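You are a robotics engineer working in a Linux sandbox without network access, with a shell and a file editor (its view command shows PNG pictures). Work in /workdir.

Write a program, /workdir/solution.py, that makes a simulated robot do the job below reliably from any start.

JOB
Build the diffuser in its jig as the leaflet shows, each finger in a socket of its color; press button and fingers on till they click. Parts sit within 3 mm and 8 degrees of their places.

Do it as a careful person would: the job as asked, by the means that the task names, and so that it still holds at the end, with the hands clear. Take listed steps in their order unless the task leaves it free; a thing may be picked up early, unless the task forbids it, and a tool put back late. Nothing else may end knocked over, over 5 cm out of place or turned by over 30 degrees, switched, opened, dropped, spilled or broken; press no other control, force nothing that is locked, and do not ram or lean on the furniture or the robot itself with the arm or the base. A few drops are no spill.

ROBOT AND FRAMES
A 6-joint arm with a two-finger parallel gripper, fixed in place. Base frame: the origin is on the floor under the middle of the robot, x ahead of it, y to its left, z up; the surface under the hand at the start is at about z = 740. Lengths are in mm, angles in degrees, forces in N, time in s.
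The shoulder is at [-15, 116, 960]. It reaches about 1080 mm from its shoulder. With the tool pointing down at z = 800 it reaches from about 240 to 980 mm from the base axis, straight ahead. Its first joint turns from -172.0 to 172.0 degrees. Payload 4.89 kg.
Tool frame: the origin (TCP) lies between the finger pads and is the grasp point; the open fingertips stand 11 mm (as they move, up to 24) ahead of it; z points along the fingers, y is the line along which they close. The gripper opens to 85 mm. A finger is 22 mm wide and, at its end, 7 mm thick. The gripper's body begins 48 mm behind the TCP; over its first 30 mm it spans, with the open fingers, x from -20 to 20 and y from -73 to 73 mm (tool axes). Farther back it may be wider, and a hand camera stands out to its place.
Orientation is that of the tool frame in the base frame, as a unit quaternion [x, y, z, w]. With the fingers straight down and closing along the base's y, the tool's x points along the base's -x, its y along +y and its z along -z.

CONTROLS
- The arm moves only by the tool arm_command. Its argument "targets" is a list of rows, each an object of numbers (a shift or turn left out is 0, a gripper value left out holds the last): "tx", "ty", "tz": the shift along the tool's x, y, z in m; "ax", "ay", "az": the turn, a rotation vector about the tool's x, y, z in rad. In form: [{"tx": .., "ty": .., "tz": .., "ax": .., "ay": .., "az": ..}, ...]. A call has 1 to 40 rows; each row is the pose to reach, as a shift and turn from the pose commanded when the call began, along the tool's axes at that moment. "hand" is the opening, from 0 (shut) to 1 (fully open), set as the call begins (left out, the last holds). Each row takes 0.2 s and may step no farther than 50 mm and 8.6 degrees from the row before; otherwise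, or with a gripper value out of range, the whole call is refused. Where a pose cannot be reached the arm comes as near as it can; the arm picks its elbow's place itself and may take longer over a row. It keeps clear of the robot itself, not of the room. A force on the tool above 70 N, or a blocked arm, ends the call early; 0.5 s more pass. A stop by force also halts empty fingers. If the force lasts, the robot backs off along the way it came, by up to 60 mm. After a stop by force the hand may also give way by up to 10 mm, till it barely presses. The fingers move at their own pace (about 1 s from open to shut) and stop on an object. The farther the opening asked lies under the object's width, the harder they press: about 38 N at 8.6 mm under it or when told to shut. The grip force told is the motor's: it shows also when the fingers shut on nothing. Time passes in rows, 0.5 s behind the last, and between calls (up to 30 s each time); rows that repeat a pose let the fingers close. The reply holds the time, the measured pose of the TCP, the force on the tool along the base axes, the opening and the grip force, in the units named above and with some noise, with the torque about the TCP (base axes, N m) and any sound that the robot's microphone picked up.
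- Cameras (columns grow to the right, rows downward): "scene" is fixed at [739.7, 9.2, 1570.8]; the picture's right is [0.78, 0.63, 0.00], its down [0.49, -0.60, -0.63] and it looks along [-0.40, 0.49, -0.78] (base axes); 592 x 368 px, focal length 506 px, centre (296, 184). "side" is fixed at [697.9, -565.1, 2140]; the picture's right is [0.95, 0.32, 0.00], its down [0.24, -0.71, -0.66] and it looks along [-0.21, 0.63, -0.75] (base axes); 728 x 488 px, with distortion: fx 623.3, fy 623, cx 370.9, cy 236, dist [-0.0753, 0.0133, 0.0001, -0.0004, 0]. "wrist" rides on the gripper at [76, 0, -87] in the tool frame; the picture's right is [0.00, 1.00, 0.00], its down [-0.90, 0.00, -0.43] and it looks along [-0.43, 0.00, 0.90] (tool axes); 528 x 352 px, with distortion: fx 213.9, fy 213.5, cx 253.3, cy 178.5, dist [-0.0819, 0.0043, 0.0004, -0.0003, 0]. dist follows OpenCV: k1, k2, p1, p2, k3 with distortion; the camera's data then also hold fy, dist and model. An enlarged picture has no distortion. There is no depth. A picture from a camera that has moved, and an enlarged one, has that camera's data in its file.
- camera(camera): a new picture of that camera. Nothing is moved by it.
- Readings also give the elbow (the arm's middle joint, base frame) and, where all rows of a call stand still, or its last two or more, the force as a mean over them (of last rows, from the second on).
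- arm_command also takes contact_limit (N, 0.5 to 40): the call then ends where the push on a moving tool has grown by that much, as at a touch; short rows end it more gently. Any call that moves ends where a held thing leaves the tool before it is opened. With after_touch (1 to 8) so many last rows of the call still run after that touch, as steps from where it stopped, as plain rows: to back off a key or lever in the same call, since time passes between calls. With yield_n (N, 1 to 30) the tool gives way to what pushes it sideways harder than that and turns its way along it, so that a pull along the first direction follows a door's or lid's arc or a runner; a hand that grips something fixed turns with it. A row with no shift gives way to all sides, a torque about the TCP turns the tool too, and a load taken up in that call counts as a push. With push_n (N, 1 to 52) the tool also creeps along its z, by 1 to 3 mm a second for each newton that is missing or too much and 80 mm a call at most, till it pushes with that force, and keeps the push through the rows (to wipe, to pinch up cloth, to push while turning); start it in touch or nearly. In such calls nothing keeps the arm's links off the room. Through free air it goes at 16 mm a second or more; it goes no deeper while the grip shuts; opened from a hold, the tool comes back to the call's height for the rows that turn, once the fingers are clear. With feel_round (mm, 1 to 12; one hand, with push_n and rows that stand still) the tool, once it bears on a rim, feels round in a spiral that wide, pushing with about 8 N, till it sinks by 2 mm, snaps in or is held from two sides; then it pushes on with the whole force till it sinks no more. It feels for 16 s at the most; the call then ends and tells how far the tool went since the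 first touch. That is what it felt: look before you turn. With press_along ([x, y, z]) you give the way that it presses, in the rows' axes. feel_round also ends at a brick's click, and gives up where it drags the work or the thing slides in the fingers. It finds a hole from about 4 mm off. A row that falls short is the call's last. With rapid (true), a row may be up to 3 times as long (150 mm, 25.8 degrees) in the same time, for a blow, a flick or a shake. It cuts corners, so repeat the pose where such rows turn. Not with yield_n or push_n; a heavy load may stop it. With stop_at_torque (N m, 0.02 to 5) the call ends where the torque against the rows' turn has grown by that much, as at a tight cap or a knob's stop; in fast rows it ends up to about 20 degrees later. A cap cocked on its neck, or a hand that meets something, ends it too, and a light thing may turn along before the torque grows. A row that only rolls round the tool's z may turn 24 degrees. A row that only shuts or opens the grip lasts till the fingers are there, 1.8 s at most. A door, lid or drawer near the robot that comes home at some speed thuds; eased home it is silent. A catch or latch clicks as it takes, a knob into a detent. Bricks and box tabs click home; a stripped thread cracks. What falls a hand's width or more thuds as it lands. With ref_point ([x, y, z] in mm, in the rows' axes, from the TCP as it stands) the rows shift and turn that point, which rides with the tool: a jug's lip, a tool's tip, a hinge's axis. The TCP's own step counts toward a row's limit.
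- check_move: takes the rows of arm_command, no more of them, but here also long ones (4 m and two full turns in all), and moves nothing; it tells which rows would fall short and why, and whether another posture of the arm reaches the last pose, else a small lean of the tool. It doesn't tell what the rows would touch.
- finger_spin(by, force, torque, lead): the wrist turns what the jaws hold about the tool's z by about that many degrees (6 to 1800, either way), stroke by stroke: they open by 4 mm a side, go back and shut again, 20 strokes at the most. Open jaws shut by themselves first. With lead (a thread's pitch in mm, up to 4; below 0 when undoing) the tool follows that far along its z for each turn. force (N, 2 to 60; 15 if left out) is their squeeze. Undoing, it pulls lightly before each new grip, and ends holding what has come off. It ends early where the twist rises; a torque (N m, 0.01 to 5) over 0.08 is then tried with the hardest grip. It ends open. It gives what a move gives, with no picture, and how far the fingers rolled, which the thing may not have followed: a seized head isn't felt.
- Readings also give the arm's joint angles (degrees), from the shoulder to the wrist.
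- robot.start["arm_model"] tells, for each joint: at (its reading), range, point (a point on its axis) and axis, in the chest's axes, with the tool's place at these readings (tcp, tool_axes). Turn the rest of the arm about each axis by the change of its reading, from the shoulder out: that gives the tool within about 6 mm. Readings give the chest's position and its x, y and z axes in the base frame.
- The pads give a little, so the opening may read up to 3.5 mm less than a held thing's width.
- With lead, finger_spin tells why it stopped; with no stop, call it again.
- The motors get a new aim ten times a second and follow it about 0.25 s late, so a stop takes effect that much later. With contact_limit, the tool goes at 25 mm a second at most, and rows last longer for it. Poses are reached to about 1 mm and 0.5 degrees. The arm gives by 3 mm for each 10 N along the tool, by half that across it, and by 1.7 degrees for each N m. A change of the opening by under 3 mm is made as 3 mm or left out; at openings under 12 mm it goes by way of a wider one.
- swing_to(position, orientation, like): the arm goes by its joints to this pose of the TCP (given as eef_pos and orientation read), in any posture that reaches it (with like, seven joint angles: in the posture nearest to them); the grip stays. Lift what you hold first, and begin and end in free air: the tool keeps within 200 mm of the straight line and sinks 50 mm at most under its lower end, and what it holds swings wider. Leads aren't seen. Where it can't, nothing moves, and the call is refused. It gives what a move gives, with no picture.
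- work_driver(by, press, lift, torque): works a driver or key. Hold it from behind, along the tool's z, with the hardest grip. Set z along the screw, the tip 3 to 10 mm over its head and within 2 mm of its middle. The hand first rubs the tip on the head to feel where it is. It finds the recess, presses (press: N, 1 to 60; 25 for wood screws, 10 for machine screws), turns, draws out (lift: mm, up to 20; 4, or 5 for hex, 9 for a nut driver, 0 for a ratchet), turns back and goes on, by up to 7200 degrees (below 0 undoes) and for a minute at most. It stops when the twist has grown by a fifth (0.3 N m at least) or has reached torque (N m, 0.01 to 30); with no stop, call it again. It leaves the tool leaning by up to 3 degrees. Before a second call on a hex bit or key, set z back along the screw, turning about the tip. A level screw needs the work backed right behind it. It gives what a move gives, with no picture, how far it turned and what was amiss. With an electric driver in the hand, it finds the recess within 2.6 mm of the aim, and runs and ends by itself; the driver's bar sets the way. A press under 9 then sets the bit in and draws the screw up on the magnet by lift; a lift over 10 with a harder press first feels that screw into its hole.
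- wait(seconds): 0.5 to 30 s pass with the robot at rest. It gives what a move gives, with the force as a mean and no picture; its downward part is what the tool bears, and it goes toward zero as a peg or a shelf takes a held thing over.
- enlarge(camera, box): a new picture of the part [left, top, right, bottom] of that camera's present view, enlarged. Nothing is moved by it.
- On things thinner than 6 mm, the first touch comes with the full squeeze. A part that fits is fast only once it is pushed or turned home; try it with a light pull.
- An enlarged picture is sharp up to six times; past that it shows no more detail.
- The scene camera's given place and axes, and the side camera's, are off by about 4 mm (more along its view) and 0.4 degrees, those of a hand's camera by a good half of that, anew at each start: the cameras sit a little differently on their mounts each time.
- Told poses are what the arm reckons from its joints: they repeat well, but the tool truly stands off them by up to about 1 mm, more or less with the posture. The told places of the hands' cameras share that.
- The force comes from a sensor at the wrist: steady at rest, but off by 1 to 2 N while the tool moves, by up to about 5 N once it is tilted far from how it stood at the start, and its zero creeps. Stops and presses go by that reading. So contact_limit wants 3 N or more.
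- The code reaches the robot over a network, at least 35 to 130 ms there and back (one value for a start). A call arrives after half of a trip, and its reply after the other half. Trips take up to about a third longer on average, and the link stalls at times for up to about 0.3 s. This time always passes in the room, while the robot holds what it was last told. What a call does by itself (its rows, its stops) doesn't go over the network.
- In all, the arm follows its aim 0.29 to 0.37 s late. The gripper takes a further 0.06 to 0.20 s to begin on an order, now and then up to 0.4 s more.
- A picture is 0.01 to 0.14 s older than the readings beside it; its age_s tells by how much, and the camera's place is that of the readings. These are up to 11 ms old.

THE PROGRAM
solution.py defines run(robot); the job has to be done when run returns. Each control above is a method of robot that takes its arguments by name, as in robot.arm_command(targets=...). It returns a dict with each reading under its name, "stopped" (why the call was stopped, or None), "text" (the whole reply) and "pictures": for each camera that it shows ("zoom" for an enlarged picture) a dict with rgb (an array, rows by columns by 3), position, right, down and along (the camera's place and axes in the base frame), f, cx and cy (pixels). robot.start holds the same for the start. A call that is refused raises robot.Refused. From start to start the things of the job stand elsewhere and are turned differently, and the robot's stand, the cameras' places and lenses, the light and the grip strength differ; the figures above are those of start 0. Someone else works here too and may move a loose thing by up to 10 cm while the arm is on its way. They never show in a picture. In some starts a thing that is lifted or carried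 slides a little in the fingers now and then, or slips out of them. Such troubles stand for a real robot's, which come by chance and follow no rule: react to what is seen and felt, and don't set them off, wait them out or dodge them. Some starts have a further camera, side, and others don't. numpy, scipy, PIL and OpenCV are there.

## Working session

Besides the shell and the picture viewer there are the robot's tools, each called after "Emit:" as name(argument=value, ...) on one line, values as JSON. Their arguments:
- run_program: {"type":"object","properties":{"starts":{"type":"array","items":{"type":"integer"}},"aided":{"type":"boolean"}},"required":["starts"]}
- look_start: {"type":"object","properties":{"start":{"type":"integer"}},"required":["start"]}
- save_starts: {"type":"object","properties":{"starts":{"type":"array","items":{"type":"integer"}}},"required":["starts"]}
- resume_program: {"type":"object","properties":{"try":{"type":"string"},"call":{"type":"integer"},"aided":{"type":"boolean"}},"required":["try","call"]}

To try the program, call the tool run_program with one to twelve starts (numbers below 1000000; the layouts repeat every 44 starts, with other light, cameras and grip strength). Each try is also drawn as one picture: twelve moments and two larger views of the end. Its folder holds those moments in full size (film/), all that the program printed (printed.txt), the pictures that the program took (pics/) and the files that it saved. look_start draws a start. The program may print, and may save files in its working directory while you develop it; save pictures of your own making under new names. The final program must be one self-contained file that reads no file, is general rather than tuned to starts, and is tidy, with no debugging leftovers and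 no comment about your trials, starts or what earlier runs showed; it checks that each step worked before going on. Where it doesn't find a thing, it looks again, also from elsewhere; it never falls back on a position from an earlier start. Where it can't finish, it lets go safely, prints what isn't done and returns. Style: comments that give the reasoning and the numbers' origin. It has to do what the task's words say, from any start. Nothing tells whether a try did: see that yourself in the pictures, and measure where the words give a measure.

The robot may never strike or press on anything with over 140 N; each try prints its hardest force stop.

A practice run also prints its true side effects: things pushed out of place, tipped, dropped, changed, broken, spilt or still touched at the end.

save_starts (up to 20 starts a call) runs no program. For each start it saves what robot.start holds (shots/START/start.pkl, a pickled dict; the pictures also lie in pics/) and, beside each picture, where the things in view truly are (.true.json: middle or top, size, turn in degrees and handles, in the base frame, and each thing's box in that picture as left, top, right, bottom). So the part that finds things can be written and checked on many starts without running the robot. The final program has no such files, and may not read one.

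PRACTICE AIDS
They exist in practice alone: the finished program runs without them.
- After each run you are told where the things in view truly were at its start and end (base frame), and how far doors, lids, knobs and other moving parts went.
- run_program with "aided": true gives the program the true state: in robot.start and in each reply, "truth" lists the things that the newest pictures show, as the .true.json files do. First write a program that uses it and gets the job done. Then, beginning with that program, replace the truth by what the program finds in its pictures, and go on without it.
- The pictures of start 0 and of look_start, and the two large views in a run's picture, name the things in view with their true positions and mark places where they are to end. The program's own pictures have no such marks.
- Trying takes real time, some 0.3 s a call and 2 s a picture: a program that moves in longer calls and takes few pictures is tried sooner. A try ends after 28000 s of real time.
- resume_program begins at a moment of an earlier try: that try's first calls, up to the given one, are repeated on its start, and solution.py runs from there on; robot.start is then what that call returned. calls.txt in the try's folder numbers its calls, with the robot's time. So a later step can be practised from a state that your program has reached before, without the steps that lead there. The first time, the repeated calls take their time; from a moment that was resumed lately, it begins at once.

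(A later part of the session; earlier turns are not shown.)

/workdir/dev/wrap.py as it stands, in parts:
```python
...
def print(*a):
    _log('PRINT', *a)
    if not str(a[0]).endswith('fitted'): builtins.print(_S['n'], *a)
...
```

Emit:
run_program(starts=[3065,3066,3067,3068,3069,3070,3071,3072,3073,3075,3076,3077])

```text
start 3065: the program ran to its end; ended at 905 s after 520 calls; force stops 0; side effects: none; picture: runs/059_start3065/film.png
truly, at the start (base frame, mm): air baffle middle [338.0, 560.0, 752.0], turned -176.0 degrees; face plate middle [398.0, 700.0, 751.0], turned -53.0 degrees; center button middle [219.0, 572.0, 749.0], turned -35.0 degrees; long finger middle [410.0, 444.0, 747.0], turned -158.0 degrees; long finger middle [428.0, 505.0, 747.0], turned -152.0 degrees; long finger middle [477.0, 447.0, 747.0], turned 50.0 degrees; short finger middle [714.0, 410.0, 747.0], turned -93.0 degrees; short finger middle [632.0, 561.0, 747.0], turned -59.0 degrees; short finger middle [609.0, 650.0, 747.0], turned -16.0 degrees; diffuser bowl middle [491.0, 590.0, 796.0], turned -45.0 degrees; red gift box lid flap middle [485.0, 257.0, 741.0], turned to -0.0 degrees (shut 90.0, open 0.0); lamp lens middle [214.0, 687.0, 753.0], turned -45.0 degrees; medium roller middle [265.0, 738.0, 771.0], turned -45.0 degrees
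truly, at the end (base frame, mm): air baffle middle [492.0, 591.0, 809.0], turned 171.0 degrees; face plate middle [492.0, 590.0, 830.0], turned -46.0 degrees; center button middle [492.0, 590.0, 850.0], turned -56.0 degrees; long finger middle [463.0, 562.0, 842.0], turned 97.0 degrees; long finger middle [482.0, 629.0, 842.0], turned 86.0 degrees; long finger middle [530.0, 579.0, 842.0], turned 88.0 degrees; short finger middle [520.0, 618.0, 836.0], turned -127.0 degrees; short finger middle [501.0, 551.0, 836.0], turned -46.0 degrees; short finger middle [453.0, 601.0, 836.0], turned 12.0 degrees; diffuser bowl middle [492.0, 590.0, 796.0], turned -46.0 degrees; red gift box lid flap middle [485.0, 257.0, 741.0], turned to -0.0 degrees (shut 90.0, open 0.0); lamp lens middle [214.0, 687.0, 753.0], turned -45.0 degrees; medium roller middle [265.0, 738.0, 771.0], turned -45.0 degrees; red gift box lid middle [545.0, 197.0, 741.0], turned to -0.0 degrees (shut 90.0, open 0.0); red gift box right lid wing middle [620.0, 276.0, 741.0], turned to 0.0 degrees (shut 90.0, open 0.0); red gift box left lid wing middle [467.0, 123.0, 741.0], turned to 0.0 degrees (shut 90.0, open 0.0)
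truly, parts that move: red gift box lid flap turns from 90 (shut) to 0 (open) degrees: -0 at the start, -0 to -0 on the way, -0 at the end; red gift box right lid wing turns from 90 (shut) to 0 (open) degrees: 0 at the start, 0 to 0 on the way, 0 at the end; red gift box right back ear turns from 90 (shut) to 0 (open) degrees: 0 at the start, 0 to 0 on the way, 0 at the end; red gift box lid turns from 90 (shut) to 0 (open) degrees: -0 at the start, -0 to -0 on the way, -0 at the end; red gift box back wall turns from 90 (shut) to 0 (open) degrees: -0 at the start, -0 to -0 on the way, -0 at the end; red gift box left lid wing turns from 90 (shut) to 0 (open) degrees: 0 at the start, 0 to 0 on the way, 0 at the end; red gift box right side turns from 90 (shut) to 0 (open) degrees: -0 at the start, -0 to -0 on the way, -0 at the end
trying again: the air baffle is no longer where it was
air baffle fitted
face plate fitted
centre button fitted
long finger fitted
long finger fitted
long finger fitted
trying again: the short finger slipped out of the hand
trying again: the short finger slipped out of the hand
trying again: the short finger slipped out of the hand
short finger fitted
short finger fitted
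short finger fitted

start 3066: the program ran to its end; ended at 659 s after 393 calls; force stops 0; side effects: none; picture: runs/059_start3066/film.png
truly, at the start (base frame, mm): air baffle middle [498.0, 471.0, 752.0], turned 140.0 degrees; face plate middle [465.0, 698.0, 751.0], turned 46.0 degrees; center button middle [368.0, 624.0, 749.0], turned 121.0 degrees; long finger middle [449.0, 542.0, 747.0], turned 126.0 degrees; long finger middle [362.0, 440.0, 747.0], turned -179.0 degrees; long finger middle [771.0, 433.0, 747.0], turned -19.0 degrees; short finger middle [578.0, 388.0, 747.0], turned 155.0 degrees; short finger middle [712.0, 390.0, 747.0], turned -7.0 degrees; short finger middle [401.0, 392.0, 747.0], turned 63.0 degrees; red gift box left back ear middle [597.0, 47.0, 741.0], turned to 0.0 degrees (shut 90.0, open 0.0); red gift box left lid wing middle [538.0, 123.0, 741.0], turned to 0.0 degrees (shut 90.0, open 0.0); red gift box left side middle [662.0, -19.0, 741.0], turned to -0.0 degrees (shut 90.0, open 0.0); red gift box back wall middle [680.0, 133.0, 741.0], turned to -0.0 degrees (shut 90.0, open 0.0); red gift box lid middle [616.0, 197.0, 741.0], turned to -0.0 degrees (shut 90.0, open 0.0); red gift box middle [747.0, 66.0, 741.0], turned 45.0 degrees; red gift box lid flap middle [556.0, 257.0, 741.0], turned to -0.0 degrees (shut 90.0, open 0.0)
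truly, at the end (base frame, mm): air baffle middle [562.0, 590.0, 809.0], turned 142.0 degrees; face plate middle [563.0, 590.0, 830.0], turned 75.0 degrees; center button middle [563.0, 590.0, 850.0], turned 106.0 degrees; long finger middle [601.0, 579.0, 842.0], turned -24.0 degrees; long finger middle [534.0, 561.0, 842.0], turned -59.0 degrees; long finger middle [553.0, 628.0, 842.0], turned 157.0 degrees; short finger middle [524.0, 600.0, 836.0], turned 169.0 degrees; short finger middle [591.0, 618.0, 836.0], turned -96.0 degrees; short finger middle [573.0, 551.0, 836.0], turned 142.0 degrees; diffuser bowl middle [563.0, 590.0, 796.0], turned -46.0 degrees; red gift box lid flap middle [556.0, 257.0, 741.0], turned to -0.0 degrees (shut 90.0, open 0.0); lamp lens middle [285.0, 687.0, 753.0], turned -45.0 degrees; medium roller middle [336.0, 738.0, 771.0], turned -45.0 degrees; red gift box lid middle [616.0, 197.0, 741.0], turned to -0.0 degrees (shut 90.0, open 0.0); red gift box right lid wing middle [690.0, 276.0, 741.0], turned to 0.0 degrees (shut 90.0, open 0.0); red gift box left lid wing middle [538.0, 123.0, 741.0], turned to 0.0 degrees (shut 90.0, open 0.0)
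truly, parts that move: red gift box left back ear turns from 90 (shut) to 0 (open) degrees: 0 at the start, 0 to 0 on the way, 0 at the end; red gift box left lid wing turns from 90 (shut) to 0 (open) degrees: 0 at the start, 0 to 0 on the way, 0 at the end; red gift box left side turns from 90 (shut) to 0 (open) degrees: -0 at the start, -0 to -0 on the way, -0 at the end; red gift box back wall turns from 90 (shut) to 0 (open) degrees: -0 at the start, -0 to -0 on the way, -0 at the end; red gift box lid turns from 90 (shut) to 0 (open) degrees: -0 at the start, -0 to -0 on the way, -0 at the end; red gift box lid flap turns from 90 (shut) to 0 (open) degrees: -0 at the start, -0 to -0 on the way, -0 at the end; red gift box right lid wing turns from 90 (shut) to 0 (open) degrees: 0 at the start, 0 to 0 on the way, 0 at the end; red gift box right back ear turns from 90 (shut) to 0 (open) degrees: 0 at the start, 0 to 0 on the way, 0 at the end
air baffle fitted
face plate fitted
centre button fitted
long finger fitted
long finger fitted
long finger fitted
short finger fitted
trying again: the short finger is no longer where it was
short finger fitted
short finger fitted

start 3067: the program ran to its end; ended at 603 s after 364 calls; force stops 0; side effects: none; picture: runs/059_start3067/film.png
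truly, at the start (base frame, mm): air baffle middle [132.0, 440.0, 752.0], turned 66.0 degrees; face plate middle [238.0, 690.0, 751.0], turned 40.0 degrees; center button middle [234.0, 381.0, 749.0], turned -147.0 degrees; long finger middle [553.0, 474.0, 747.0], turned -59.0 degrees; long finger middle [477.0, 378.0, 747.0], turned 88.0 degrees; long finger middle [280.0, 515.0, 747.0], turned -28.0 degrees; short finger middle [438.0, 644.0, 747.0], turned -160.0 degrees; short finger middle [331.0, 393.0, 747.0], turned -108.0 degrees; short finger middle [213.0, 455.0, 747.0], turned 0.0 degrees; red gift box right side middle [620.0, 151.0, 741.0], turned to -0.0 degrees (shut 90.0, open 0.0); red gift box middle [535.0, 66.0, 741.0], turned 45.0 degrees; red gift box right back ear middle [554.0, 216.0, 741.0], turned to 0.0 degrees (shut 90.0, open 0.0); red gift box right front ear middle [685.0, 85.0, 741.0], turned to -0.0 degrees (shut 90.0, open 0.0); plug adapter middle [747.0, 147.0, 751.0], turned -129.0 degrees; red gift box back wall middle [468.0, 133.0, 741.0], turned to -0.0 degrees (shut 90.0, open 0.0); red gift box front wall middle [602.0, -1.0, 741.0], turned to -0.0 degrees (shut 90.0, open 0.0)
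truly, at the end (base frame, mm): air baffle middle [350.0, 590.0, 809.0], turned 51.0 degrees; face plate middle [350.0, 590.0, 830.0], turned 75.0 degrees; center button middle [350.0, 590.0, 850.0], turned -146.0 degrees; long finger middle [389.0, 580.0, 842.0], turned -17.0 degrees; long finger middle [322.0, 562.0, 842.0], turned -21.0 degrees; long finger middle [340.0, 629.0, 842.0], turned 158.0 degrees; short finger middle [312.0, 600.0, 836.0], turned -24.0 degrees; short finger middle [378.0, 619.0, 836.0], turned 76.0 degrees; short finger middle [361.0, 552.0, 836.0], turned -117.0 degrees; diffuser bowl middle [350.0, 590.0, 796.0], turned -43.0 degrees; red gift box lid flap middle [344.0, 257.0, 741.0], turned to -0.0 degrees (shut 90.0, open 0.0); lamp lens middle [72.0, 687.0, 753.0], turned -45.0 degrees; medium roller middle [123.0, 738.0, 771.0], turned -45.0 degrees; red gift box lid middle [404.0, 197.0, 741.0], turned to -0.0 degrees (shut 90.0, open 0.0); red gift box right lid wing middle [478.0, 276.0, 741.0], turned to 0.0 degrees (shut 90.0, open 0.0); red gift box left lid wing middle [326.0, 123.0, 741.0], turned to 0.0 degrees (shut 90.0, open 0.0)
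truly, parts that move: red gift box right side turns from 90 (shut) to 0 (open) degrees: -0 at the start, -0 to -0 on the way, -0 at the end; red gift box right back ear turns from 90 (shut) to 0 (open) degrees: 0 at the start, 0 to 0 on the way, 0 at the end; red gift box right front ear turns from 90 (shut) to 0 (open) degrees: -0 at the start, -0 to -0 on the way, -0 at the end; red gift box back wall turns from 90 (shut) to 0 (open) degrees: -0 at the start, -0 to -0 on the way, -0 at the end; red gift box front wall turns from 90 (shut) to 0 (open) degrees: -0 at the start, -0 to -0 on the way, -0 at the end; red gift box right lid wing turns from 90 (shut) to 0 (open) degrees: 0 at the start, 0 to 0 on the way, 0 at the end; red gift box lid flap turns from 90 (shut) to 0 (open) degrees: -0 at the start, -0 to -0 on the way, -0 at the end; red gift box lid turns from 90 (shut) to 0 (open) degrees: -0 at the start, -0 to -0 on the way, -0 at the end
air baffle fitted
face plate fitted
centre button fitted
long finger fitted
long finger fitted
long finger fitted
short finger fitted
short finger fitted
short finger fitted

start 3068: the program ran to its end; ended at 672 s after 402 calls; force stops 0; side effects: none; picture: runs/059_start3068/film.png
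truly, at the start (base frame, mm): air baffle middle [232.0, 739.0, 752.0], turned 74.0 degrees; face plate middle [215.0, 552.0, 751.0], turned 163.0 degrees; center button middle [380.0, 484.0, 749.0], turned -5.0 degrees; long finger middle [538.0, 416.0, 747.0], turned 167.0 degrees; long finger middle [578.0, 497.0, 747.0], turned -5.0 degrees; long finger middle [281.0, 432.0, 747.0], turned -134.0 degrees; short finger middle [370.0, 383.0, 747.0], turned -167.0 degrees; short finger middle [474.0, 585.0, 747.0], turned 15.0 degrees; short finger middle [641.0, 570.0, 747.0], turned 142.0 degrees; red gift box back wall middle [538.0, 204.0, 741.0], turned to -0.0 degrees (shut 90.0, open 0.0); red gift box middle [606.0, 137.0, 741.0], turned 45.0 degrees; red gift box left back ear middle [455.0, 117.0, 741.0], turned to 0.0 degrees (shut 90.0, open 0.0); red gift box left side middle [521.0, 52.0, 741.0], turned to -0.0 degrees (shut 90.0, open 0.0); red gift box lid middle [475.0, 268.0, 741.0], turned to -0.0 degrees (shut 90.0, open 0.0); red gift box left lid wing middle [396.0, 193.0, 741.0], turned to 0.0 degrees (shut 90.0, open 0.0); red gift box front wall middle [673.0, 69.0, 741.0], turned to -0.0 degrees (shut 90.0, open 0.0)
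truly, at the end (base frame, mm): air baffle middle [421.0, 661.0, 809.0], turned 30.0 degrees; face plate middle [421.0, 660.0, 830.0], turned -165.0 degrees; center button middle [421.0, 661.0, 850.0], turned 1.0 degrees; long finger middle [459.0, 650.0, 842.0], turned -145.0 degrees; long finger middle [392.0, 632.0, 842.0], turned -102.0 degrees; long finger middle [410.0, 699.0, 842.0], turned -51.0 degrees; short finger middle [449.0, 689.0, 836.0], turned 18.0 degrees; short finger middle [382.0, 670.0, 836.0], turned 16.0 degrees; short finger middle [431.0, 622.0, 836.0], turned 28.0 degrees; diffuser bowl middle [421.0, 661.0, 796.0], turned -44.0 degrees; red gift box lid flap middle [414.0, 328.0, 741.0], turned to -0.0 degrees (shut 90.0, open 0.0); lamp lens middle [143.0, 758.0, 753.0], turned -45.0 degrees; medium roller middle [194.0, 809.0, 771.0], turned -45.0 degrees; red gift box lid middle [475.0, 268.0, 741.0], turned to -0.0 degrees (shut 90.0, open 0.0); red gift box right lid wing middle [549.0, 346.0, 741.0], turned to 0.0 degrees (shut 90.0, open 0.0); red gift box left lid wing middle [396.0, 193.0, 741.0], turned to 0.0 degrees (shut 90.0, open 0.0)
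truly, parts that move: red gift box back wall turns from 90 (shut) to 0 (open) degrees: -0 at the start, -0 to -0 on the way, -0 at the end; red gift box left back ear turns from 90 (shut) to 0 (open) degrees: 0 at the start, 0 to 0 on the way, 0 at the end; red gift box left side turns from 90 (shut) to 0 (open) degrees: -0 at the start, -0 to -0 on the way, -0 at the end; red gift box lid turns from 90 (shut) to 0 (open) degrees: -0 at the start, -0 to -0 on the way, -0 at the end; red gift box left lid wing turns from 90 (shut) to 0 (open) degrees: 0 at the start, 0 to 0 on the way, 0 at the end; red gift box front wall turns from 90 (shut) to 0 (open) degrees: -0 at the start, -0 to -0 on the way, -0 at the end; red gift box right lid wing turns from 90 (shut) to 0 (open) degrees: 0 at the start, 0 to 0 on the way, 0 at the end; red gift box lid flap turns from 90 (shut) to 0 (open) degrees: -0 at the start, -0 to -0 on the way, -0 at the end
air baffle fitted
face plate fitted
centre button fitted
long finger fitted
trying again: the fingers did not close on the long finger
long finger fitted
long finger fitted
short finger fitted
short finger fitted
short finger fitted

start 3069: the program ran to its end; ended at 732 s after 428 calls; force stops 0; side effects: none; picture: runs/059_start3069/film.png
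truly, at the start (base frame, mm): air baffle middle [225.0, 541.0, 752.0], turned -70.0 degrees; face plate middle [341.0, 735.0, 751.0], turned -43.0 degrees; center button middle [500.0, 674.0, 749.0], turned -178.0 degrees; long finger middle [454.0, 703.0, 747.0], turned 10.0 degrees; long finger middle [594.0, 561.0, 747.0], turned -2.0 degrees; long finger middle [427.0, 466.0, 747.0], turned 20.0 degrees; short finger middle [354.0, 488.0, 747.0], turned -172.0 degrees; short finger middle [240.0, 424.0, 747.0], turned -110.0 degrees; short finger middle [400.0, 389.0, 747.0], turned 80.0 degrees; small roller middle [56.0, 775.0, 771.0], turned -45.0 degrees; lamp lens middle [143.0, 687.0, 753.0], turned -45.0 degrees; heat dial middle [99.0, 731.0, 748.0], turned -5.0 degrees; pin tub middle [-11.0, 827.0, 757.0], turned -45.0 degrees; small roller middle [150.0, 782.0, 771.0], turned -45.0 degrees; medium roller middle [194.0, 738.0, 771.0], turned -45.0 degrees; medium roller middle [106.0, 826.0, 771.0], turned -45.0 degrees
truly, at the end (base frame, mm): air baffle middle [421.0, 590.0, 809.0], turned -82.0 degrees; face plate middle [421.0, 590.0, 830.0], turned -44.0 degrees; center button middle [421.0, 590.0, 850.0], turned -175.0 degrees; long finger middle [460.0, 580.0, 842.0], turned -24.0 degrees; long finger middle [393.0, 561.0, 842.0], turned 23.0 degrees; long finger middle [410.0, 629.0, 842.0], turned 16.0 degrees; short finger middle [432.0, 552.0, 836.0], turned 77.0 degrees; short finger middle [449.0, 619.0, 836.0], turned 68.0 degrees; short finger middle [383.0, 600.0, 836.0], turned -18.0 degrees; diffuser bowl middle [421.0, 590.0, 796.0], turned -43.0 degrees; red gift box lid flap middle [414.0, 257.0, 741.0], turned to -0.0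 degrees (shut 90.0, open 0.0); lamp lens middle [143.0, 687.0, 753.0], turned -45.0 degrees; medium roller middle [194.0, 738.0, 771.0], turned -45.0 degrees; red gift box lid middle [475.0, 197.0, 741.0], turned to -0.0 degrees (shut 90.0, open 0.0); red gift box right lid wing middle [549.0, 276.0, 741.0], turned to 0.0 degrees (shut 90.0, open 0.0); red gift box left lid wing middle [396.0, 123.0, 741.0], turned to 0.0 degrees (shut 90.0, open 0.0)
truly, parts that move: red gift box right lid wing turns from 90 (shut) to 0 (open) degrees: 0 at the start, 0 to 0 on the way, 0 at the end; red gift box lid flap turns from 90 (shut) to 0 (open) degrees: -0 at the start, -0 to -0 on the way, -0 at the end; red gift box right back ear turns from 90 (shut) to 0 (open) degrees: 0 at the start, 0 to 0 on the way, 0 at the end; red gift box lid turns from 90 (shut) to 0 (open) degrees: -0 at the start, -0 to -0 on the way, -0 at the end; red gift box back wall turns from 90 (shut) to 0 (open) degrees: -0 at the start, -0 to -0 on the way, -0 at the end; red gift box left lid wing turns from 90 (shut) to 0 (open) degrees: 0 at the start, 0 to 0 on the way, 0 at the end; red gift box left back ear turns from 90 (shut) to 0 (open) degrees: 0 at the start, 0 to 0 on the way, 0 at the end
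air baffle fitted
face plate fitted
centre button fitted
long finger fitted
long finger fitted
long finger fitted
short finger fitted
short finger fitted
short finger fitted

start 3070: the program ran to its end; ended at 586 s after 370 calls; force stops 0; side effects: none; picture: runs/059_start3070/film.png
truly, at the start (base frame, mm): air baffle middle [225.0, 604.0, 752.0], turned -129.0 degrees; face plate middle [395.0, 720.0, 751.0], turned 35.0 degrees; center button middle [291.0, 668.0, 749.0], turned 107.0 degrees; long finger middle [319.0, 483.0, 747.0], turned -132.0 degrees; long finger middle [383.0, 471.0, 747.0], turned 35.0 degrees; long finger middle [409.0, 328.0, 747.0], turned 178.0 degrees; short finger middle [582.0, 568.0, 747.0], turned -167.0 degrees; short finger middle [565.0, 319.0, 747.0], turned 114.0 degrees; short finger middle [693.0, 421.0, 747.0], turned -167.0 degrees; diffuser bowl middle [456.0, 555.0, 796.0], turned -45.0 degrees; lamp lens middle [179.0, 652.0, 753.0], turned -45.0 degrees; medium roller middle [229.0, 703.0, 771.0], turned -45.0 degrees; large roller middle [280.0, 753.0, 771.0], turned -45.0 degrees; small roller middle [186.0, 746.0, 771.0], turned -45.0 degrees; heat dial middle [135.0, 695.0, 748.0], turned -5.0 degrees; small roller middle [91.0, 739.0, 771.0], turned -45.0 degrees
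truly, at the end (base frame, mm): air baffle middle [456.0, 554.0, 809.0], turned 166.0 degrees; face plate middle [455.0, 555.0, 830.0], turned 76.0 degrees; center button middle [456.0, 555.0, 850.0], turned 32.0 degrees; long finger middle [494.0, 546.0, 842.0], turned -76.0 degrees; long finger middle [444.0, 594.0, 842.0], turned 94.0 degrees; long finger middle [428.0, 527.0, 842.0], turned 5.0 degrees; short finger middle [417.0, 565.0, 836.0], turned -21.0 degrees; short finger middle [483.0, 584.0, 836.0], turned -52.0 degrees; short finger middle [466.0, 517.0, 836.0], turned 89.0 degrees; diffuser bowl middle [456.0, 555.0, 796.0], turned -44.0 degrees; red gift box lid flap middle [450.0, 222.0, 741.0], turned to -0.0 degrees (shut 90.0, open 0.0); lamp lens middle [179.0, 652.0, 753.0], turned -45.0 degrees; medium roller middle [229.0, 703.0, 771.0], turned -45.0 degrees; red gift box lid middle [510.0, 162.0, 741.0], turned to -0.0 degrees (shut 90.0, open 0.0); red gift box right lid wing middle [584.0, 240.0, 741.0], turned to 0.0 degrees (shut 90.0, open 0.0); red gift box left lid wing middle [432.0, 87.0, 741.0], turned to 0.0 degrees (shut 90.0, open 0.0)
truly, parts that move: red gift box right lid wing turns from 90 (shut) to 0 (open) degrees: 0 at the start, 0 to 0 on the way, 0 at the end; red gift box lid flap turns from 90 (shut) to 0 (open) degrees: -0 at the start, -0 to -0 on the way, -0 at the end; red gift box lid turns from 90 (shut) to 0 (open) degrees: -0 at the start, -0 to -0 on the way, -0 at the end; red gift box right back ear turns from 90 (shut) to 0 (open) degrees: 0 at the start, 0 to 0 on the way, 0 at the end; red gift box back wall turns from 90 (shut) to 0 (open) degrees: -0 at the start, -0 to -0 on the way, -0 at the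 end; red gift box left lid wing turns from 90 (shut) to 0 (open) degrees: 0 at the start, 0 to 0 on the way, 0 at the end; red gift box right side turns from 90 (shut) to 0 (open) degrees: -0 at the start, -0 to -0 on the way, -0 at the end
air baffle fitted
face plate fitted
centre button fitted
long finger fitted
long finger fitted
long finger fitted
short finger fitted
short finger fitted
short finger fitted

start 3071: the program ran to its end; ended at 637 s after 376 calls; force stops 0; side effects: none; picture: runs/059_start3071/film.png
truly, at the start (base frame, mm): air baffle middle [293.0, 560.0, 752.0], turned 64.0 degrees; face plate middle [235.0, 750.0, 751.0], turned -45.0 degrees; center button middle [242.0, 509.0, 749.0], turned -119.0 degrees; long finger middle [531.0, 466.0, 747.0], turned 171.0 degrees; long finger middle [463.0, 775.0, 747.0], turned -24.0 degrees; long finger middle [573.0, 693.0, 747.0], turned 124.0 degrees; short finger middle [381.0, 463.0, 747.0], turned -125.0 degrees; short finger middle [589.0, 498.0, 747.0], turned -33.0 degrees; short finger middle [112.0, 697.0, 747.0], turned -70.0 degrees; red gift box lid flap middle [379.0, 363.0, 741.0], turned to -0.0 degrees (shut 90.0, open 0.0); diffuser bowl middle [385.0, 696.0, 796.0], turned -45.0 degrees; red gift box right lid wing middle [514.0, 382.0, 741.0], turned to 0.0 degrees (shut 90.0, open 0.0); red gift box lid middle [439.0, 303.0, 741.0], turned to -0.0 degrees (shut 90.0, open 0.0); red gift box left lid wing middle [361.0, 229.0, 741.0], turned to 0.0 degrees (shut 90.0, open 0.0); folding brush middle [624.0, 412.0, 750.0], turned -42.0 degrees; red gift box back wall middle [503.0, 239.0, 741.0], turned to -0.0 degrees (shut 90.0, open 0.0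)
truly, at the end (base frame, mm): air baffle middle [384.0, 696.0, 809.0], turned 63.0 degrees; face plate middle [384.0, 697.0, 830.0], turned -44.0 degrees; center button middle [385.0, 696.0, 850.0], turned -122.0 degrees; long finger middle [356.0, 668.0, 842.0], turned -86.0 degrees; long finger middle [373.0, 735.0, 842.0], turned 144.0 degrees; long finger middle [423.0, 687.0, 842.0], turned 0.0 degrees; short finger middle [395.0, 658.0, 836.0], turned 113.0 degrees; short finger middle [345.0, 707.0, 836.0], turned 27.0 degrees; short finger middle [412.0, 726.0, 836.0], turned 81.0 degrees; diffuser bowl middle [385.0, 696.0, 796.0], turned -43.0 degrees; red gift box lid flap middle [379.0, 363.0, 741.0], turned to -0.0 degrees (shut 90.0, open 0.0); lamp lens middle [108.0, 793.0, 753.0], turned -45.0 degrees; medium roller middle [159.0, 844.0, 771.0], turned -45.0 degrees; red gift box lid middle [439.0, 303.0, 741.0], turned to -0.0 degrees (shut 90.0, open 0.0); red gift box right lid wing middle [514.0, 382.0, 741.0], turned to 0.0 degrees (shut 90.0, open 0.0); red gift box left lid wing middle [361.0, 229.0, 741.0], turned to 0.0 degrees (shut 90.0, open 0.0)
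truly, parts that move: red gift box lid flap turns from 90 (shut) to 0 (open) degrees: -0 at the start, -0 to -0 on the way, -0 at the end; red gift box right lid wing turns from 90 (shut) to 0 (open) degrees: 0 at the start, 0 to 0 on the way, 0 at the end; red gift box lid turns from 90 (shut) to 0 (open) degrees: -0 at the start, -0 to -0 on the way, -0 at the end; red gift box left lid wing turns from 90 (shut) to 0 (open) degrees: 0 at the start, 0 to 0 on the way, 0 at the end; red gift box back wall turns from 90 (shut) to 0 (open) degrees: -0 at the start, -0 to -0 on the way, -0 at the end; red gift box right back ear turns from 90 (shut) to 0 (open) degrees: 0 at the start, 0 to 0 on the way, 0 at the end; red gift box right side turns from 90 (shut) to 0 (open) degrees: -0 at the start, -0 to -0 on the way, -0 at the end
air baffle fitted
face plate fitted
centre button fitted
long finger fitted
long finger fitted
long finger fitted
short finger fitted
short finger fitted
short finger fitted

start 3072: the program ran to its end; ended at 616 s after 352 calls; force stops 0; side effects: none; picture: runs/059_start3072/film.png
truly, at the start (base frame, mm): air baffle middle [338.0, 496.0, 752.0], turned -177.0 degrees; face plate middle [324.0, 646.0, 751.0], turned 136.0 degrees; center button middle [267.0, 478.0, 749.0], turned -35.0 degrees; long finger middle [499.0, 479.0, 747.0], turned 110.0 degrees; long finger middle [346.0, 375.0, 747.0], turned 29.0 degrees; long finger middle [260.0, 384.0, 747.0], turned 21.0 degrees; short finger middle [576.0, 568.0, 747.0], turned -24.0 degrees; short finger middle [618.0, 591.0, 747.0], turned -79.0 degrees; short finger middle [495.0, 324.0, 747.0], turned -23.0 degrees; lamp lens middle [179.0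, 652.0, 753.0], turned -45.0 degrees; medium roller middle [229.0, 703.0, 771.0], turned -45.0 degrees; heat dial middle [135.0, 695.0, 748.0], turned -5.0 degrees
truly, at the end (base frame, mm): air baffle middle [456.0, 555.0, 809.0], turned 176.0 degrees; face plate middle [456.0, 555.0, 830.0], turned 74.0 degrees; center button middle [456.0, 555.0, 850.0], turned -47.0 degrees; long finger middle [446.0, 594.0, 842.0], turned 110.0 degrees; long finger middle [428.0, 527.0, 842.0], turned -62.0 degrees; long finger middle [495.0, 545.0, 842.0], turned 147.0 degrees; short finger middle [466.0, 517.0, 836.0], turned -137.0 degrees; short finger middle [485.0, 583.0, 836.0], turned 86.0 degrees; short finger middle [418.0, 566.0, 836.0], turned -13.0 degrees; diffuser bowl middle [456.0, 555.0, 796.0], turned -44.0 degrees; red gift box lid flap middle [450.0, 222.0, 741.0], turned to -0.0 degrees (shut 90.0, open 0.0); lamp lens middle [179.0, 652.0, 753.0], turned -45.0 degrees; medium roller middle [229.0, 703.0, 771.0], turned -45.0 degrees; red gift box lid middle [510.0, 162.0, 741.0], turned to -0.0 degrees (shut 90.0, open 0.0); red gift box right lid wing middle [584.0, 240.0, 741.0], turned to 0.0 degrees (shut 90.0, open 0.0); red gift box left lid wing middle [432.0, 87.0, 741.0], turned to 0.0 degrees (shut 90.0, open 0.0)
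truly, parts that move: red gift box right lid wing turns from 90 (shut) to 0 (open) degrees: 0 at the start, 0 to 0 on the way, 0 at the end; red gift box lid flap turns from 90 (shut) to 0 (open) degrees: -0 at the start, -0 to -0 on the way, -0 at the end; red gift box lid turns from 90 (shut) to 0 (open) degrees: -0 at the start, -0 to -0 on the way, -0 at the end; red gift box right back ear turns from 90 (shut) to 0 (open) degrees: 0 at the start, 0 to 0 on the way, 0 at the end; red gift box back wall turns from 90 (shut) to 0 (open) degrees: -0 at the start, -0 to -0 on the way, -0 at the end; red gift box left lid wing turns from 90 (shut) to 0 (open) degrees: 0 at the start, 0 to 0 on the way, 0 at the end
air baffle fitted
face plate fitted
centre button fitted
long finger fitted
long finger fitted
long finger fitted
short finger fitted
short finger fitted
trying again: the short finger slipped out of the hand
short finger fitted

start 3073: the program ran to its end; ended at 583 s after 372 calls; force stops 0; side effects: none; picture: runs/059_start3073/film.png
truly, at the start (base frame, mm): air baffle middle [267.0, 590.0, 752.0], turned 81.0 degrees; face plate middle [336.0, 784.0, 751.0], turned -57.0 degrees; center button middle [333.0, 528.0, 749.0], turned -34.0 degrees; long finger middle [178.0, 618.0, 747.0], turned -148.0 degrees; long finger middle [377.0, 478.0, 747.0], turned -110.0 degrees; long finger middle [299.0, 646.0, 747.0], turned 146.0 degrees; short finger middle [375.0, 555.0, 747.0], turned 50.0 degrees; short finger middle [177.0, 690.0, 747.0], turned 22.0 degrees; short finger middle [609.0, 474.0, 747.0], turned -153.0 degrees; diffuser bowl middle [421.0, 661.0, 796.0], turned -45.0 degrees; red gift box lid flap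 middle [414.0, 328.0, 741.0], turned to -0.0 degrees (shut 90.0, open 0.0); red gift box right lid wing middle [549.0, 346.0, 741.0], turned to 0.0 degrees (shut 90.0, open 0.0); red gift box lid middle [475.0, 268.0, 741.0], turned to -0.0 degrees (shut 90.0, open 0.0); folding brush middle [660.0, 377.0, 750.0], turned -42.0 degrees
truly, at the end (base frame, mm): air baffle middle [421.0, 661.0, 809.0], turned 77.0 degrees; face plate middle [420.0, 661.0, 830.0], turned -44.0 degrees; center button middle [421.0, 661.0, 850.0], turned -34.0 degrees; long finger middle [459.0, 651.0, 842.0], turned 25.0 degrees; long finger middle [410.0, 699.0, 842.0], turned 57.0 degrees; long finger middle [393.0, 632.0, 842.0], turned -40.0 degrees; short finger middle [382.0, 671.0, 836.0], turned 31.0 degrees; short finger middle [431.0, 622.0, 836.0], turned 86.0 degrees; short finger middle [448.0, 690.0, 836.0], turned 33.0 degrees; diffuser bowl middle [421.0, 661.0, 796.0], turned -44.0 degrees; red gift box lid flap middle [414.0, 328.0, 741.0], turned to -0.0 degrees (shut 90.0, open 0.0); lamp lens middle [143.0, 758.0, 753.0], turned -45.0 degrees; medium roller middle [194.0, 809.0, 771.0], turned -45.0 degrees; red gift box lid middle [475.0, 268.0, 741.0], turned to -0.0 degrees (shut 90.0, open 0.0); red gift box right lid wing middle [549.0, 346.0, 741.0], turned to 0.0 degrees (shut 90.0, open 0.0); red gift box left lid wing middle [396.0, 193.0, 741.0], turned to 0.0 degrees (shut 90.0, open 0.0)
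truly, parts that move: red gift box lid flap turns from 90 (shut) to 0 (open) degrees: -0 at the start, -0 to -0 on the way, -0 at the end; red gift box right lid wing turns from 90 (shut) to 0 (open) degrees: 0 at the start, 0 to 0 on the way, 0 at the end; red gift box lid turns from 90 (shut) to 0 (open) degrees: -0 at the start, -0 to -0 on the way, -0 at the end; red gift box right back ear turns from 90 (shut) to 0 (open) degrees: 0 at the start, 0 to 0 on the way, 0 at the end; red gift box back wall turns from 90 (shut) to 0 (open) degrees: -0 at the start, -0 to -0 on the way, -0 at the end; red gift box left lid wing turns from 90 (shut) to 0 (open) degrees: 0 at the start, 0 to 0 on the way, 0 at the end; red gift box right side turns from 90 (shut) to 0 (open) degrees: -0 at the start, -0 to -0 on the way, -0 at the end
air baffle fitted
face plate fitted
centre button fitted
long finger fitted
long finger fitted
long finger fitted
short finger fitted
short finger fitted
short finger fitted

start 3075: the program ran to its end; ended at 579 s after 351 calls; force stops 0; side effects: none; picture: runs/059_start3075/film.png
truly, at the start (base frame, mm): air baffle middle [202.0, 525.0, 752.0], turned 70.0 degrees; face plate middle [318.0, 644.0, 751.0], turned -44.0 degrees; center button middle [337.0, 417.0, 749.0], turned -133.0 degrees; long finger middle [573.0, 302.0, 747.0], turned -68.0 degrees; long finger middle [309.0, 295.0, 747.0], turned -80.0 degrees; long finger middle [564.0, 496.0, 747.0], turned -31.0 degrees; short finger middle [652.0, 444.0, 747.0], turned 92.0 degrees; short finger middle [472.0, 432.0, 747.0], turned -144.0 degrees; short finger middle [374.0, 310.0, 747.0], turned -79.0 degrees; diffuser bowl middle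 [421.0, 520.0, 796.0], turned -45.0 degrees; diffuser leaflet middle [516.0, 763.0, 873.0], turned -48.0 degrees; medium roller middle [194.0, 667.0, 771.0], turned -45.0 degrees; large roller middle [245.0, 718.0, 771.0], turned -45.0 degrees; large roller middle [296.0, 769.0, 771.0], turned -45.0 degrees; lamp lens middle [143.0, 616.0, 753.0], turned -45.0 degrees; small roller middle [150.0, 711.0, 771.0], turned -45.0 degrees
truly, at the end (base frame, mm): air baffle middle [420.0, 520.0, 809.0], turned 51.0 degrees; face plate middle [420.0, 520.0, 830.0], turned -46.0 degrees; center button middle [420.0, 519.0, 850.0], turned -133.0 degrees; long finger middle [391.0, 492.0, 842.0], turned 156.0 degrees; long finger middle [458.0, 509.0, 842.0], turned 131.0 degrees; long finger middle [410.0, 558.0, 842.0], turned -129.0 degrees; short finger middle [448.0, 548.0, 836.0], turned 38.0 degrees; short finger middle [381.0, 530.0, 836.0], turned -19.0 degrees; short finger middle [430.0, 481.0, 836.0], turned 148.0 degrees; diffuser bowl middle [420.0, 519.0, 796.0], turned -44.0 degrees; red gift box lid flap middle [414.0, 187.0, 741.0], turned to -0.0 degrees (shut 90.0, open 0.0); lamp lens middle [143.0, 616.0, 753.0], turned -45.0 degrees; medium roller middle [194.0, 667.0, 771.0], turned -45.0 degrees; red gift box lid middle [475.0, 126.0, 741.0], turned to -0.0 degrees (shut 90.0, open 0.0); red gift box right lid wing middle [549.0, 205.0, 741.0], turned to 0.0 degrees (shut 90.0, open 0.0); red gift box left lid wing middle [396.0, 52.0, 741.0], turned to 0.0 degrees (shut 90.0, open 0.0)
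truly, parts that move: red gift box right lid wing turns from 90 (shut) to 0 (open) degrees: 0 at the start, 0 to 0 on the way, 0 at the end; red gift box lid flap turns from 90 (shut) to 0 (open) degrees: -0 at the start, -0 to -0 on the way, -0 at the end; red gift box right back ear turns from 90 (shut) to 0 (open) degrees: 0 at the start, 0 to 0 on the way, 0 at the end; red gift box lid turns from 90 (shut) to 0 (open) degrees: -0 at the start, -0 to -0 on the way, -0 at the end; red gift box back wall turns from 90 (shut) to 0 (open) degrees: -0 at the start, -0 to -0 on the way, -0 at the end; red gift box left lid wing turns from 90 (shut) to 0 (open) degrees: 0 at the start, 0 to 0 on the way, 0 at the end; red gift box right side turns from 90 (shut) to 0 (open) degrees: -0 at the start, -0 to -0 on the way, -0 at the end
air baffle fitted
face plate fitted
centre button fitted
long finger fitted
long finger fitted
long finger fitted
short finger fitted
short finger fitted
short finger fitted

start 3076: the program ran to its end; ended at 684 s after 401 calls; force stops 0; side effects: none; picture: runs/059_start3076/film.png
truly, at the start (base frame, mm): air baffle middle [397.0, 486.0, 752.0], turned -53.0 degrees; face plate middle [475.0, 743.0, 751.0], turned -48.0 degrees; center button middle [468.0, 408.0, 749.0], turned 32.0 degrees; long finger middle [358.0, 570.0, 747.0], turned -106.0 degrees; long finger middle [775.0, 443.0, 747.0], turned -1.0 degrees; long finger middle [760.0, 588.0, 747.0], turned 151.0 degrees; short finger middle [468.0, 482.0, 747.0], turned 54.0 degrees; short finger middle [655.0, 688.0, 747.0], turned 136.0 degrees; short finger middle [348.0, 649.0, 747.0], turned -28.0 degrees; red gift box lid flap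 middle [556.0, 257.0, 741.0], turned to -0.0 degrees (shut 90.0, open 0.0); red gift box left lid wing middle [538.0, 123.0, 741.0], turned to 0.0 degrees (shut 90.0, open 0.0); red gift box lid middle [616.0, 197.0, 741.0], turned to -0.0 degrees (shut 90.0, open 0.0); red gift box back wall middle [680.0, 133.0, 741.0], turned to -0.0 degrees (shut 90.0, open 0.0); red gift box left back ear middle [597.0, 47.0, 741.0], turned to 0.0 degrees (shut 90.0, open 0.0); red gift box right lid wing middle [690.0, 276.0, 741.0], turned to 0.0 degrees (shut 90.0, open 0.0); red gift box right back ear middle [767.0, 216.0, 741.0], turned to 0.0 degrees (shut 90.0, open 0.0)
truly, at the end (base frame, mm): air baffle middle [562.0, 591.0, 809.0], turned -60.0 degrees; face plate middle [562.0, 590.0, 830.0], turned -46.0 degrees; center button middle [563.0, 590.0, 850.0], turned 35.0 degrees; long finger middle [533.0, 562.0, 842.0], turned 11.0 degrees; long finger middle [601.0, 579.0, 842.0], turned -29.0 degrees; long finger middle [553.0, 629.0, 842.0], turned 93.0 degrees; short finger middle [524.0, 601.0, 836.0], turned -85.0 degrees; short finger middle [591.0, 617.0, 836.0], turned 0.0 degrees; short finger middle [572.0, 551.0, 836.0], turned -133.0 degrees; diffuser bowl middle [563.0, 590.0, 796.0], turned -46.0 degrees; red gift box lid flap middle [556.0, 257.0, 741.0], turned to -0.0 degrees (shut 90.0, open 0.0); lamp lens middle [285.0, 687.0, 753.0], turned -45.0 degrees; medium roller middle [336.0, 738.0, 771.0], turned -45.0 degrees; red gift box lid middle [616.0, 197.0, 741.0], turned to -0.0 degrees (shut 90.0, open 0.0); red gift box right lid wing middle [690.0, 276.0, 741.0], turned to 0.0 degrees (shut 90.0, open 0.0); heat dial middle [241.0,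 731.0, 748.0], turned -5.0 degrees
truly, parts that move: red gift box lid flap turns from 90 (shut) to 0 (open) degrees: -0 at the start, -0 to -0 on the way, -0 at the end; red gift box left lid wing turns from 90 (shut) to 0 (open) degrees: 0 at the start, 0 to 0 on the way, 0 at the end; red gift box lid turns from 90 (shut) to 0 (open) degrees: -0 at the start, -0 to -0 on the way, -0 at the end; red gift box back wall turns from 90 (shut) to 0 (open) degrees: -0 at the start, -0 to -0 on the way, -0 at the end; red gift box left back ear turns from 90 (shut) to 0 (open) degrees: 0 at the start, 0 to 0 on the way, 0 at the end; red gift box right lid wing turns from 90 (shut) to 0 (open) degrees: 0 at the start, 0 to 0 on the way, 0 at the end; red gift box right back ear turns from 90 (shut) to 0 (open) degrees: 0 at the start, 0 to 0 on the way, 0 at the end; red gift box right side turns from 90 (shut) to 0 (open) degrees: -0 at the start, -0 to -0 on the way, -0 at the end
air baffle fitted
face plate fitted
centre button fitted
long finger fitted
long finger fitted
long finger fitted
short finger fitted
short finger fitted
short finger fitted

start 3077: the program ran to its end; ended at 700 s after 417 calls; force stops 0; side effects: none; picture: runs/059_start3077/film.png
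truly, at the start (base frame, mm): air baffle middle [223.0, 572.0, 752.0], turned -93.0 degrees; face plate middle [310.0, 704.0, 751.0], turned -44.0 degrees; center button middle [547.0, 623.0, 749.0], turned -164.0 degrees; long finger middle [583.0, 581.0, 747.0], turned 12.0 degrees; long finger middle [437.0, 727.0, 747.0], turned 1.0 degrees; long finger middle [483.0, 669.0, 747.0], turned -92.0 degrees; short finger middle [353.0, 493.0, 747.0], turned 99.0 degrees; short finger middle [311.0, 315.0, 747.0], turned 12.0 degrees; short finger middle [527.0, 562.0, 747.0], turned -90.0 degrees; diffuser bowl middle [421.0, 590.0, 796.0], turned -45.0 degrees; lamp lens middle [143.0, 687.0, 753.0], turned -45.0 degrees; medium roller middle [194.0, 738.0, 771.0], turned -45.0 degrees; red gift box lid flap middle [414.0, 257.0, 741.0], turned to -0.0 degrees (shut 90.0, open 0.0); large roller middle [245.0, 789.0, 771.0], turned -45.0 degrees; heat dial middle [99.0, 731.0, 748.0], turned -5.0 degrees; small roller middle [150.0, 782.0, 771.0], turned -45.0 degrees
truly, at the end (base frame, mm): air baffle middle [420.0, 590.0, 809.0], turned -108.0 degrees; face plate middle [420.0, 590.0, 830.0], turned -45.0 degrees; center button middle [421.0, 590.0, 850.0], turned -112.0 degrees; long finger middle [392.0, 562.0, 842.0], turned 137.0 degrees; long finger middle [459.0, 579.0, 842.0], turned -35.0 degrees; long finger middle [410.0, 629.0, 842.0], turned 150.0 degrees; short finger middle [382.0, 601.0, 836.0], turned -43.0 degrees; short finger middle [430.0, 551.0, 836.0], turned 133.0 degrees; short finger middle [449.0, 618.0, 836.0], turned 70.0 degrees; diffuser bowl middle [421.0, 590.0, 796.0], turned -45.0 degrees; red gift box lid flap middle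 [414.0, 257.0, 741.0], turned to -0.0 degrees (shut 90.0, open 0.0); lamp lens middle [143.0, 687.0, 753.0], turned -45.0 degrees; medium roller middle [194.0, 738.0, 771.0], turned -45.0 degrees; red gift box lid middle [475.0, 197.0, 741.0], turned to -0.0 degrees (shut 90.0, open 0.0); red gift box right lid wing middle [549.0, 276.0, 741.0], turned to 0.0 degrees (shut 90.0, open 0.0); red gift box left lid wing middle [396.0, 123.0, 741.0], turned to 0.0 degrees (shut 90.0, open 0.0)
truly, parts that move: red gift box lid flap turns from 90 (shut) to 0 (open) degrees: -0 at the start, -0 to -0 on the way, -0 at the end; red gift box right lid wing turns from 90 (shut) to 0 (open) degrees: 0 at the start, 0 to 0 on the way, 0 at the end; red gift box right back ear turns from 90 (shut) to 0 (open) degrees: 0 at the start, 0 to 0 on the way, 0 at the end; red gift box lid turns from 90 (shut) to 0 (open) degrees: -0 at the start, -0 to -0 on the way, -0 at the end; red gift box back wall turns from 90 (shut) to 0 (open) degrees: -0 at the start, -0 to -0 on the way, -0 at the end; red gift box left lid wing turns from 90 (shut) to 0 (open) degrees: 0 at the start, 0 to 0 on the way, 0 at the end; red gift box left back ear turns from 90 (shut) to 0 (open) degrees: 0 at the start, 0 to 0 on the way, 0 at the end
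air baffle fitted
trying again: the face plate is no longer where it was
face plate fitted
centre button fitted
long finger fitted
long finger fitted
trying again: the long finger slipped out of the hand
long finger fitted
trying again: the short finger slipped out of the hand
short finger fitted
short finger fitted
short finger fitted
```

```bash
cd /workdir/dev; cat > t63.py <<'E'
import numpy as np
# start: baffle, plate, button, 3 long, 3 short, bowl (x y), plate yaw ; all heights read 809/830/850/842/836/796
D='''3055 386 555 385 554 386 555 424 545 358 525 374 593 346 564 413 583 396 516 386 554 -44
3056 492 520 492 520 492 520 530 510 464 492 481 559 453 530 520 548 502 481 492 520 -45
3057 456 626 456 625 456 625 445 664 495 615 428 597 467 587 417 635 484 654 456 625 -164
3058 457 555 456 555 457 555 429 526 495 545 446 593 467 516 484 583 418 565 457 555 -44
3059 456 697 456 696 457 697 445 735 495 687 429 667 468 658 417 705 484 725 457 697 -43
3060 349 591 349 590 350 590 320 563 387 579 340 629 378 618 311 601 358 551 350 590 -166
3061 456 626 456 626 456 626 428 598 495 615 446 664 485 654 466 587 418 637 456 626 -46
3062 421 591 421 590 421 590 460 579 412 629 393 562 383 601 450 618 431 551 421 590 -46
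3063 527 696 527 696 527 696 499 668 516 735 566 687 488 706 538 658 555 725 527 696 -44
3064 350 591 351 590 351 591 341 629 323 562 390 580 312 601 361 551 379 618 351 591 -45
3074 765 -180 765 -180 765 -180 785 -145 725 -180 785 -214 805 -179 745 -145 745 -215 765 -180 -89
3078 456 626 456 626 457 626 428 597 446 664 495 615 418 636 484 654 467 587 457 626 -45
3065 492 591 492 590 492 590 463 562 482 629 530 579 520 618 501 551 453 601 492 590 -46
3066 562 590 563 590 563 590 601 579 534 561 553 628 524 600 591 618 573 551 563 590 75
3067 350 590 350 590 350 590 389 580 322 562 340 629 312 600 378 619 361 552 350 590 75
3068 421 661 421 660 421 661 459 650 392 632 410 699 449 689 382 670 431 622 421 661 -165
3069 421 590 421 590 421 590 460 580 393 561 410 629 432 552 449 619 383 600 421 590 -44
3070 456 554 455 555 456 555 494 546 444 594 428 527 417 565 483 584 466 517 456 555 76
3071 384 696 384 697 385 696 356 668 373 735 423 687 395 658 345 707 412 726 385 696 -44
3072 456 555 456 555 456 555 446 594 428 527 495 545 466 517 485 583 418 566 456 555 74
3073 421 661 420 661 421 661 459 651 410 699 393 632 382 671 431 622 448 690 421 661 -44
3075 420 520 420 520 420 519 391 492 458 509 410 558 448 548 381 530 430 481 420 519 -46
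3076 562 591 562 590 563 590 533 562 601 579 553 629 524 601 591 617 572 551 563 590 -46
3077 420 590 420 590 421 590 392 562 459 579 410 629 382 601 430 551 449 618 421 590 -45'''
W=[];Y=[]
for l in D.split('\n'):
    v=list(map(int,l.split())); P=np.array(v[1:-1]).reshape(-1,2)@[1,1j]; st=-90 if v[0]==3074 else -45; c=P[-1]
    e=list(abs(P[:3]-c))
    for pts,off in ((P[3:6],-90),(P[6:9],-30)):
        goal=c+40*np.exp(1j*np.radians(st+off+np.arange(3)*120)); d=abs(pts[:,None]-goal); assert len(set(d.argmin(1)))==3; e+=list(d.min(1))
    W.append(max(e)); Y.append(abs((v[-1]-st+60)%120-60))
print(np.round(W,1),max(W),max(Y))
E
python3 t63.py; cd /workdir; cmp solution.py dev/final_f.py && cmp solution.py runs/059_start3077/solution.py && cmp solution.py runs/058_start3055/solution.py && echo same; python3 -m pyflakes solution.py; grep -nE "open\(|pickle|truth|np\.load|imread|TODO|debug|\bstart [0-9]|trial[s ]|\brun [0-9]" solution.py; awk 'length>120' solution.py | wc -l; cat runs/05[89]_*/printed.txt | grep -v " fitted$" | sort | uniq -c; grep -l slipped runs/05[89]_*/printed.txt | wc -l
```

```text
[1.7 0.7 1.  1.3 2.7 2.4 0.9 1.4 1.4 1.4 1.  1.3 1.4 1.  0.9 1.4 0.9 1.7
 2.1 0.9 1.5 1.5 1.7 1.4] 2.7190378830329367 2
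same
375:                             trial / freedom)
0
      1 trying again: the air baffle is no longer where it was
      1 trying again: the face plate is no longer where it was
      1 trying again: the face plate slipped out of the hand
      1 trying again: the fingers did not close on the long finger
      1 trying again: the long finger is no longer where it was
      2 trying again: the long finger slipped out of the hand
      1 trying again: the short finger is no longer where it was
      5 trying again: the short finger slipped out of the hand
4
python3.13: No module named pyflakes
```

```bash
cd /tmp; python3 - <<'E'
import ast, builtins, symtable, re
src=open('/workdir/solution.py').read(); tree=ast.parse(src)
top=symtable.symtable(src,'s','exec'); defined={s.get_name() for s in top.get_symbols() if s.is_assigned() or s.is_imported() or s.is_namespace()}
def walk(t):
    for s in t.get_symbols():
        if s.is_global() and s.is_referenced() and s.get_name() not in defined and not hasattr(builtins,s.get_name()): print('undefined',s.get_name(),t.get_name())
    for c in t.get_children(): walk(c)
walk(top)
loads={n.id for n in ast.walk(tree) if isinstance(n,ast.Name) and isinstance(n.ctx,ast.Load)}
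attrs={n.attr for n in ast.walk(tree) if isinstance(n,ast.Attribute)}
print('unused globals',sorted(defined-loads))
meths={f.name for c in tree.body if isinstance(c,ast.ClassDef) for f in c.body if isinstance(f,ast.FunctionDef)}
print('unused methods',sorted(meths-attrs))
stored={n.attr for n in ast.walk(tree) if isinstance(n,ast.Attribute) and isinstance(n.ctx,ast.Store)}
fields={f.target.id for c in tree.body if isinstance(c,ast.ClassDef) for f in c.body if isinstance(f,ast.AnnAssign)}
own={n.attr for n in ast.walk(tree) if isinstance(n,ast.Attribute) and isinstance(n.value,ast.Name) and n.value.id in('self','bench','arm','planner')}
print('unknown attributes',sorted(own-stored-meths-fields))
print([l.strip() for l in src.splitlines() if 'print(' in l])
E
```

```text
unused globals []
unused methods ['__init__']
unknown attributes []
['print(f"{NAMES[kind]} fitted")', 'print(f"trying again: {setback}")', 'print(f"Stopped: {reason}. Not fitted: {\', \'.join(job.undone()) or \'nothing\'}.")', 'print(f"Could not withdraw: {reason}.")']
```

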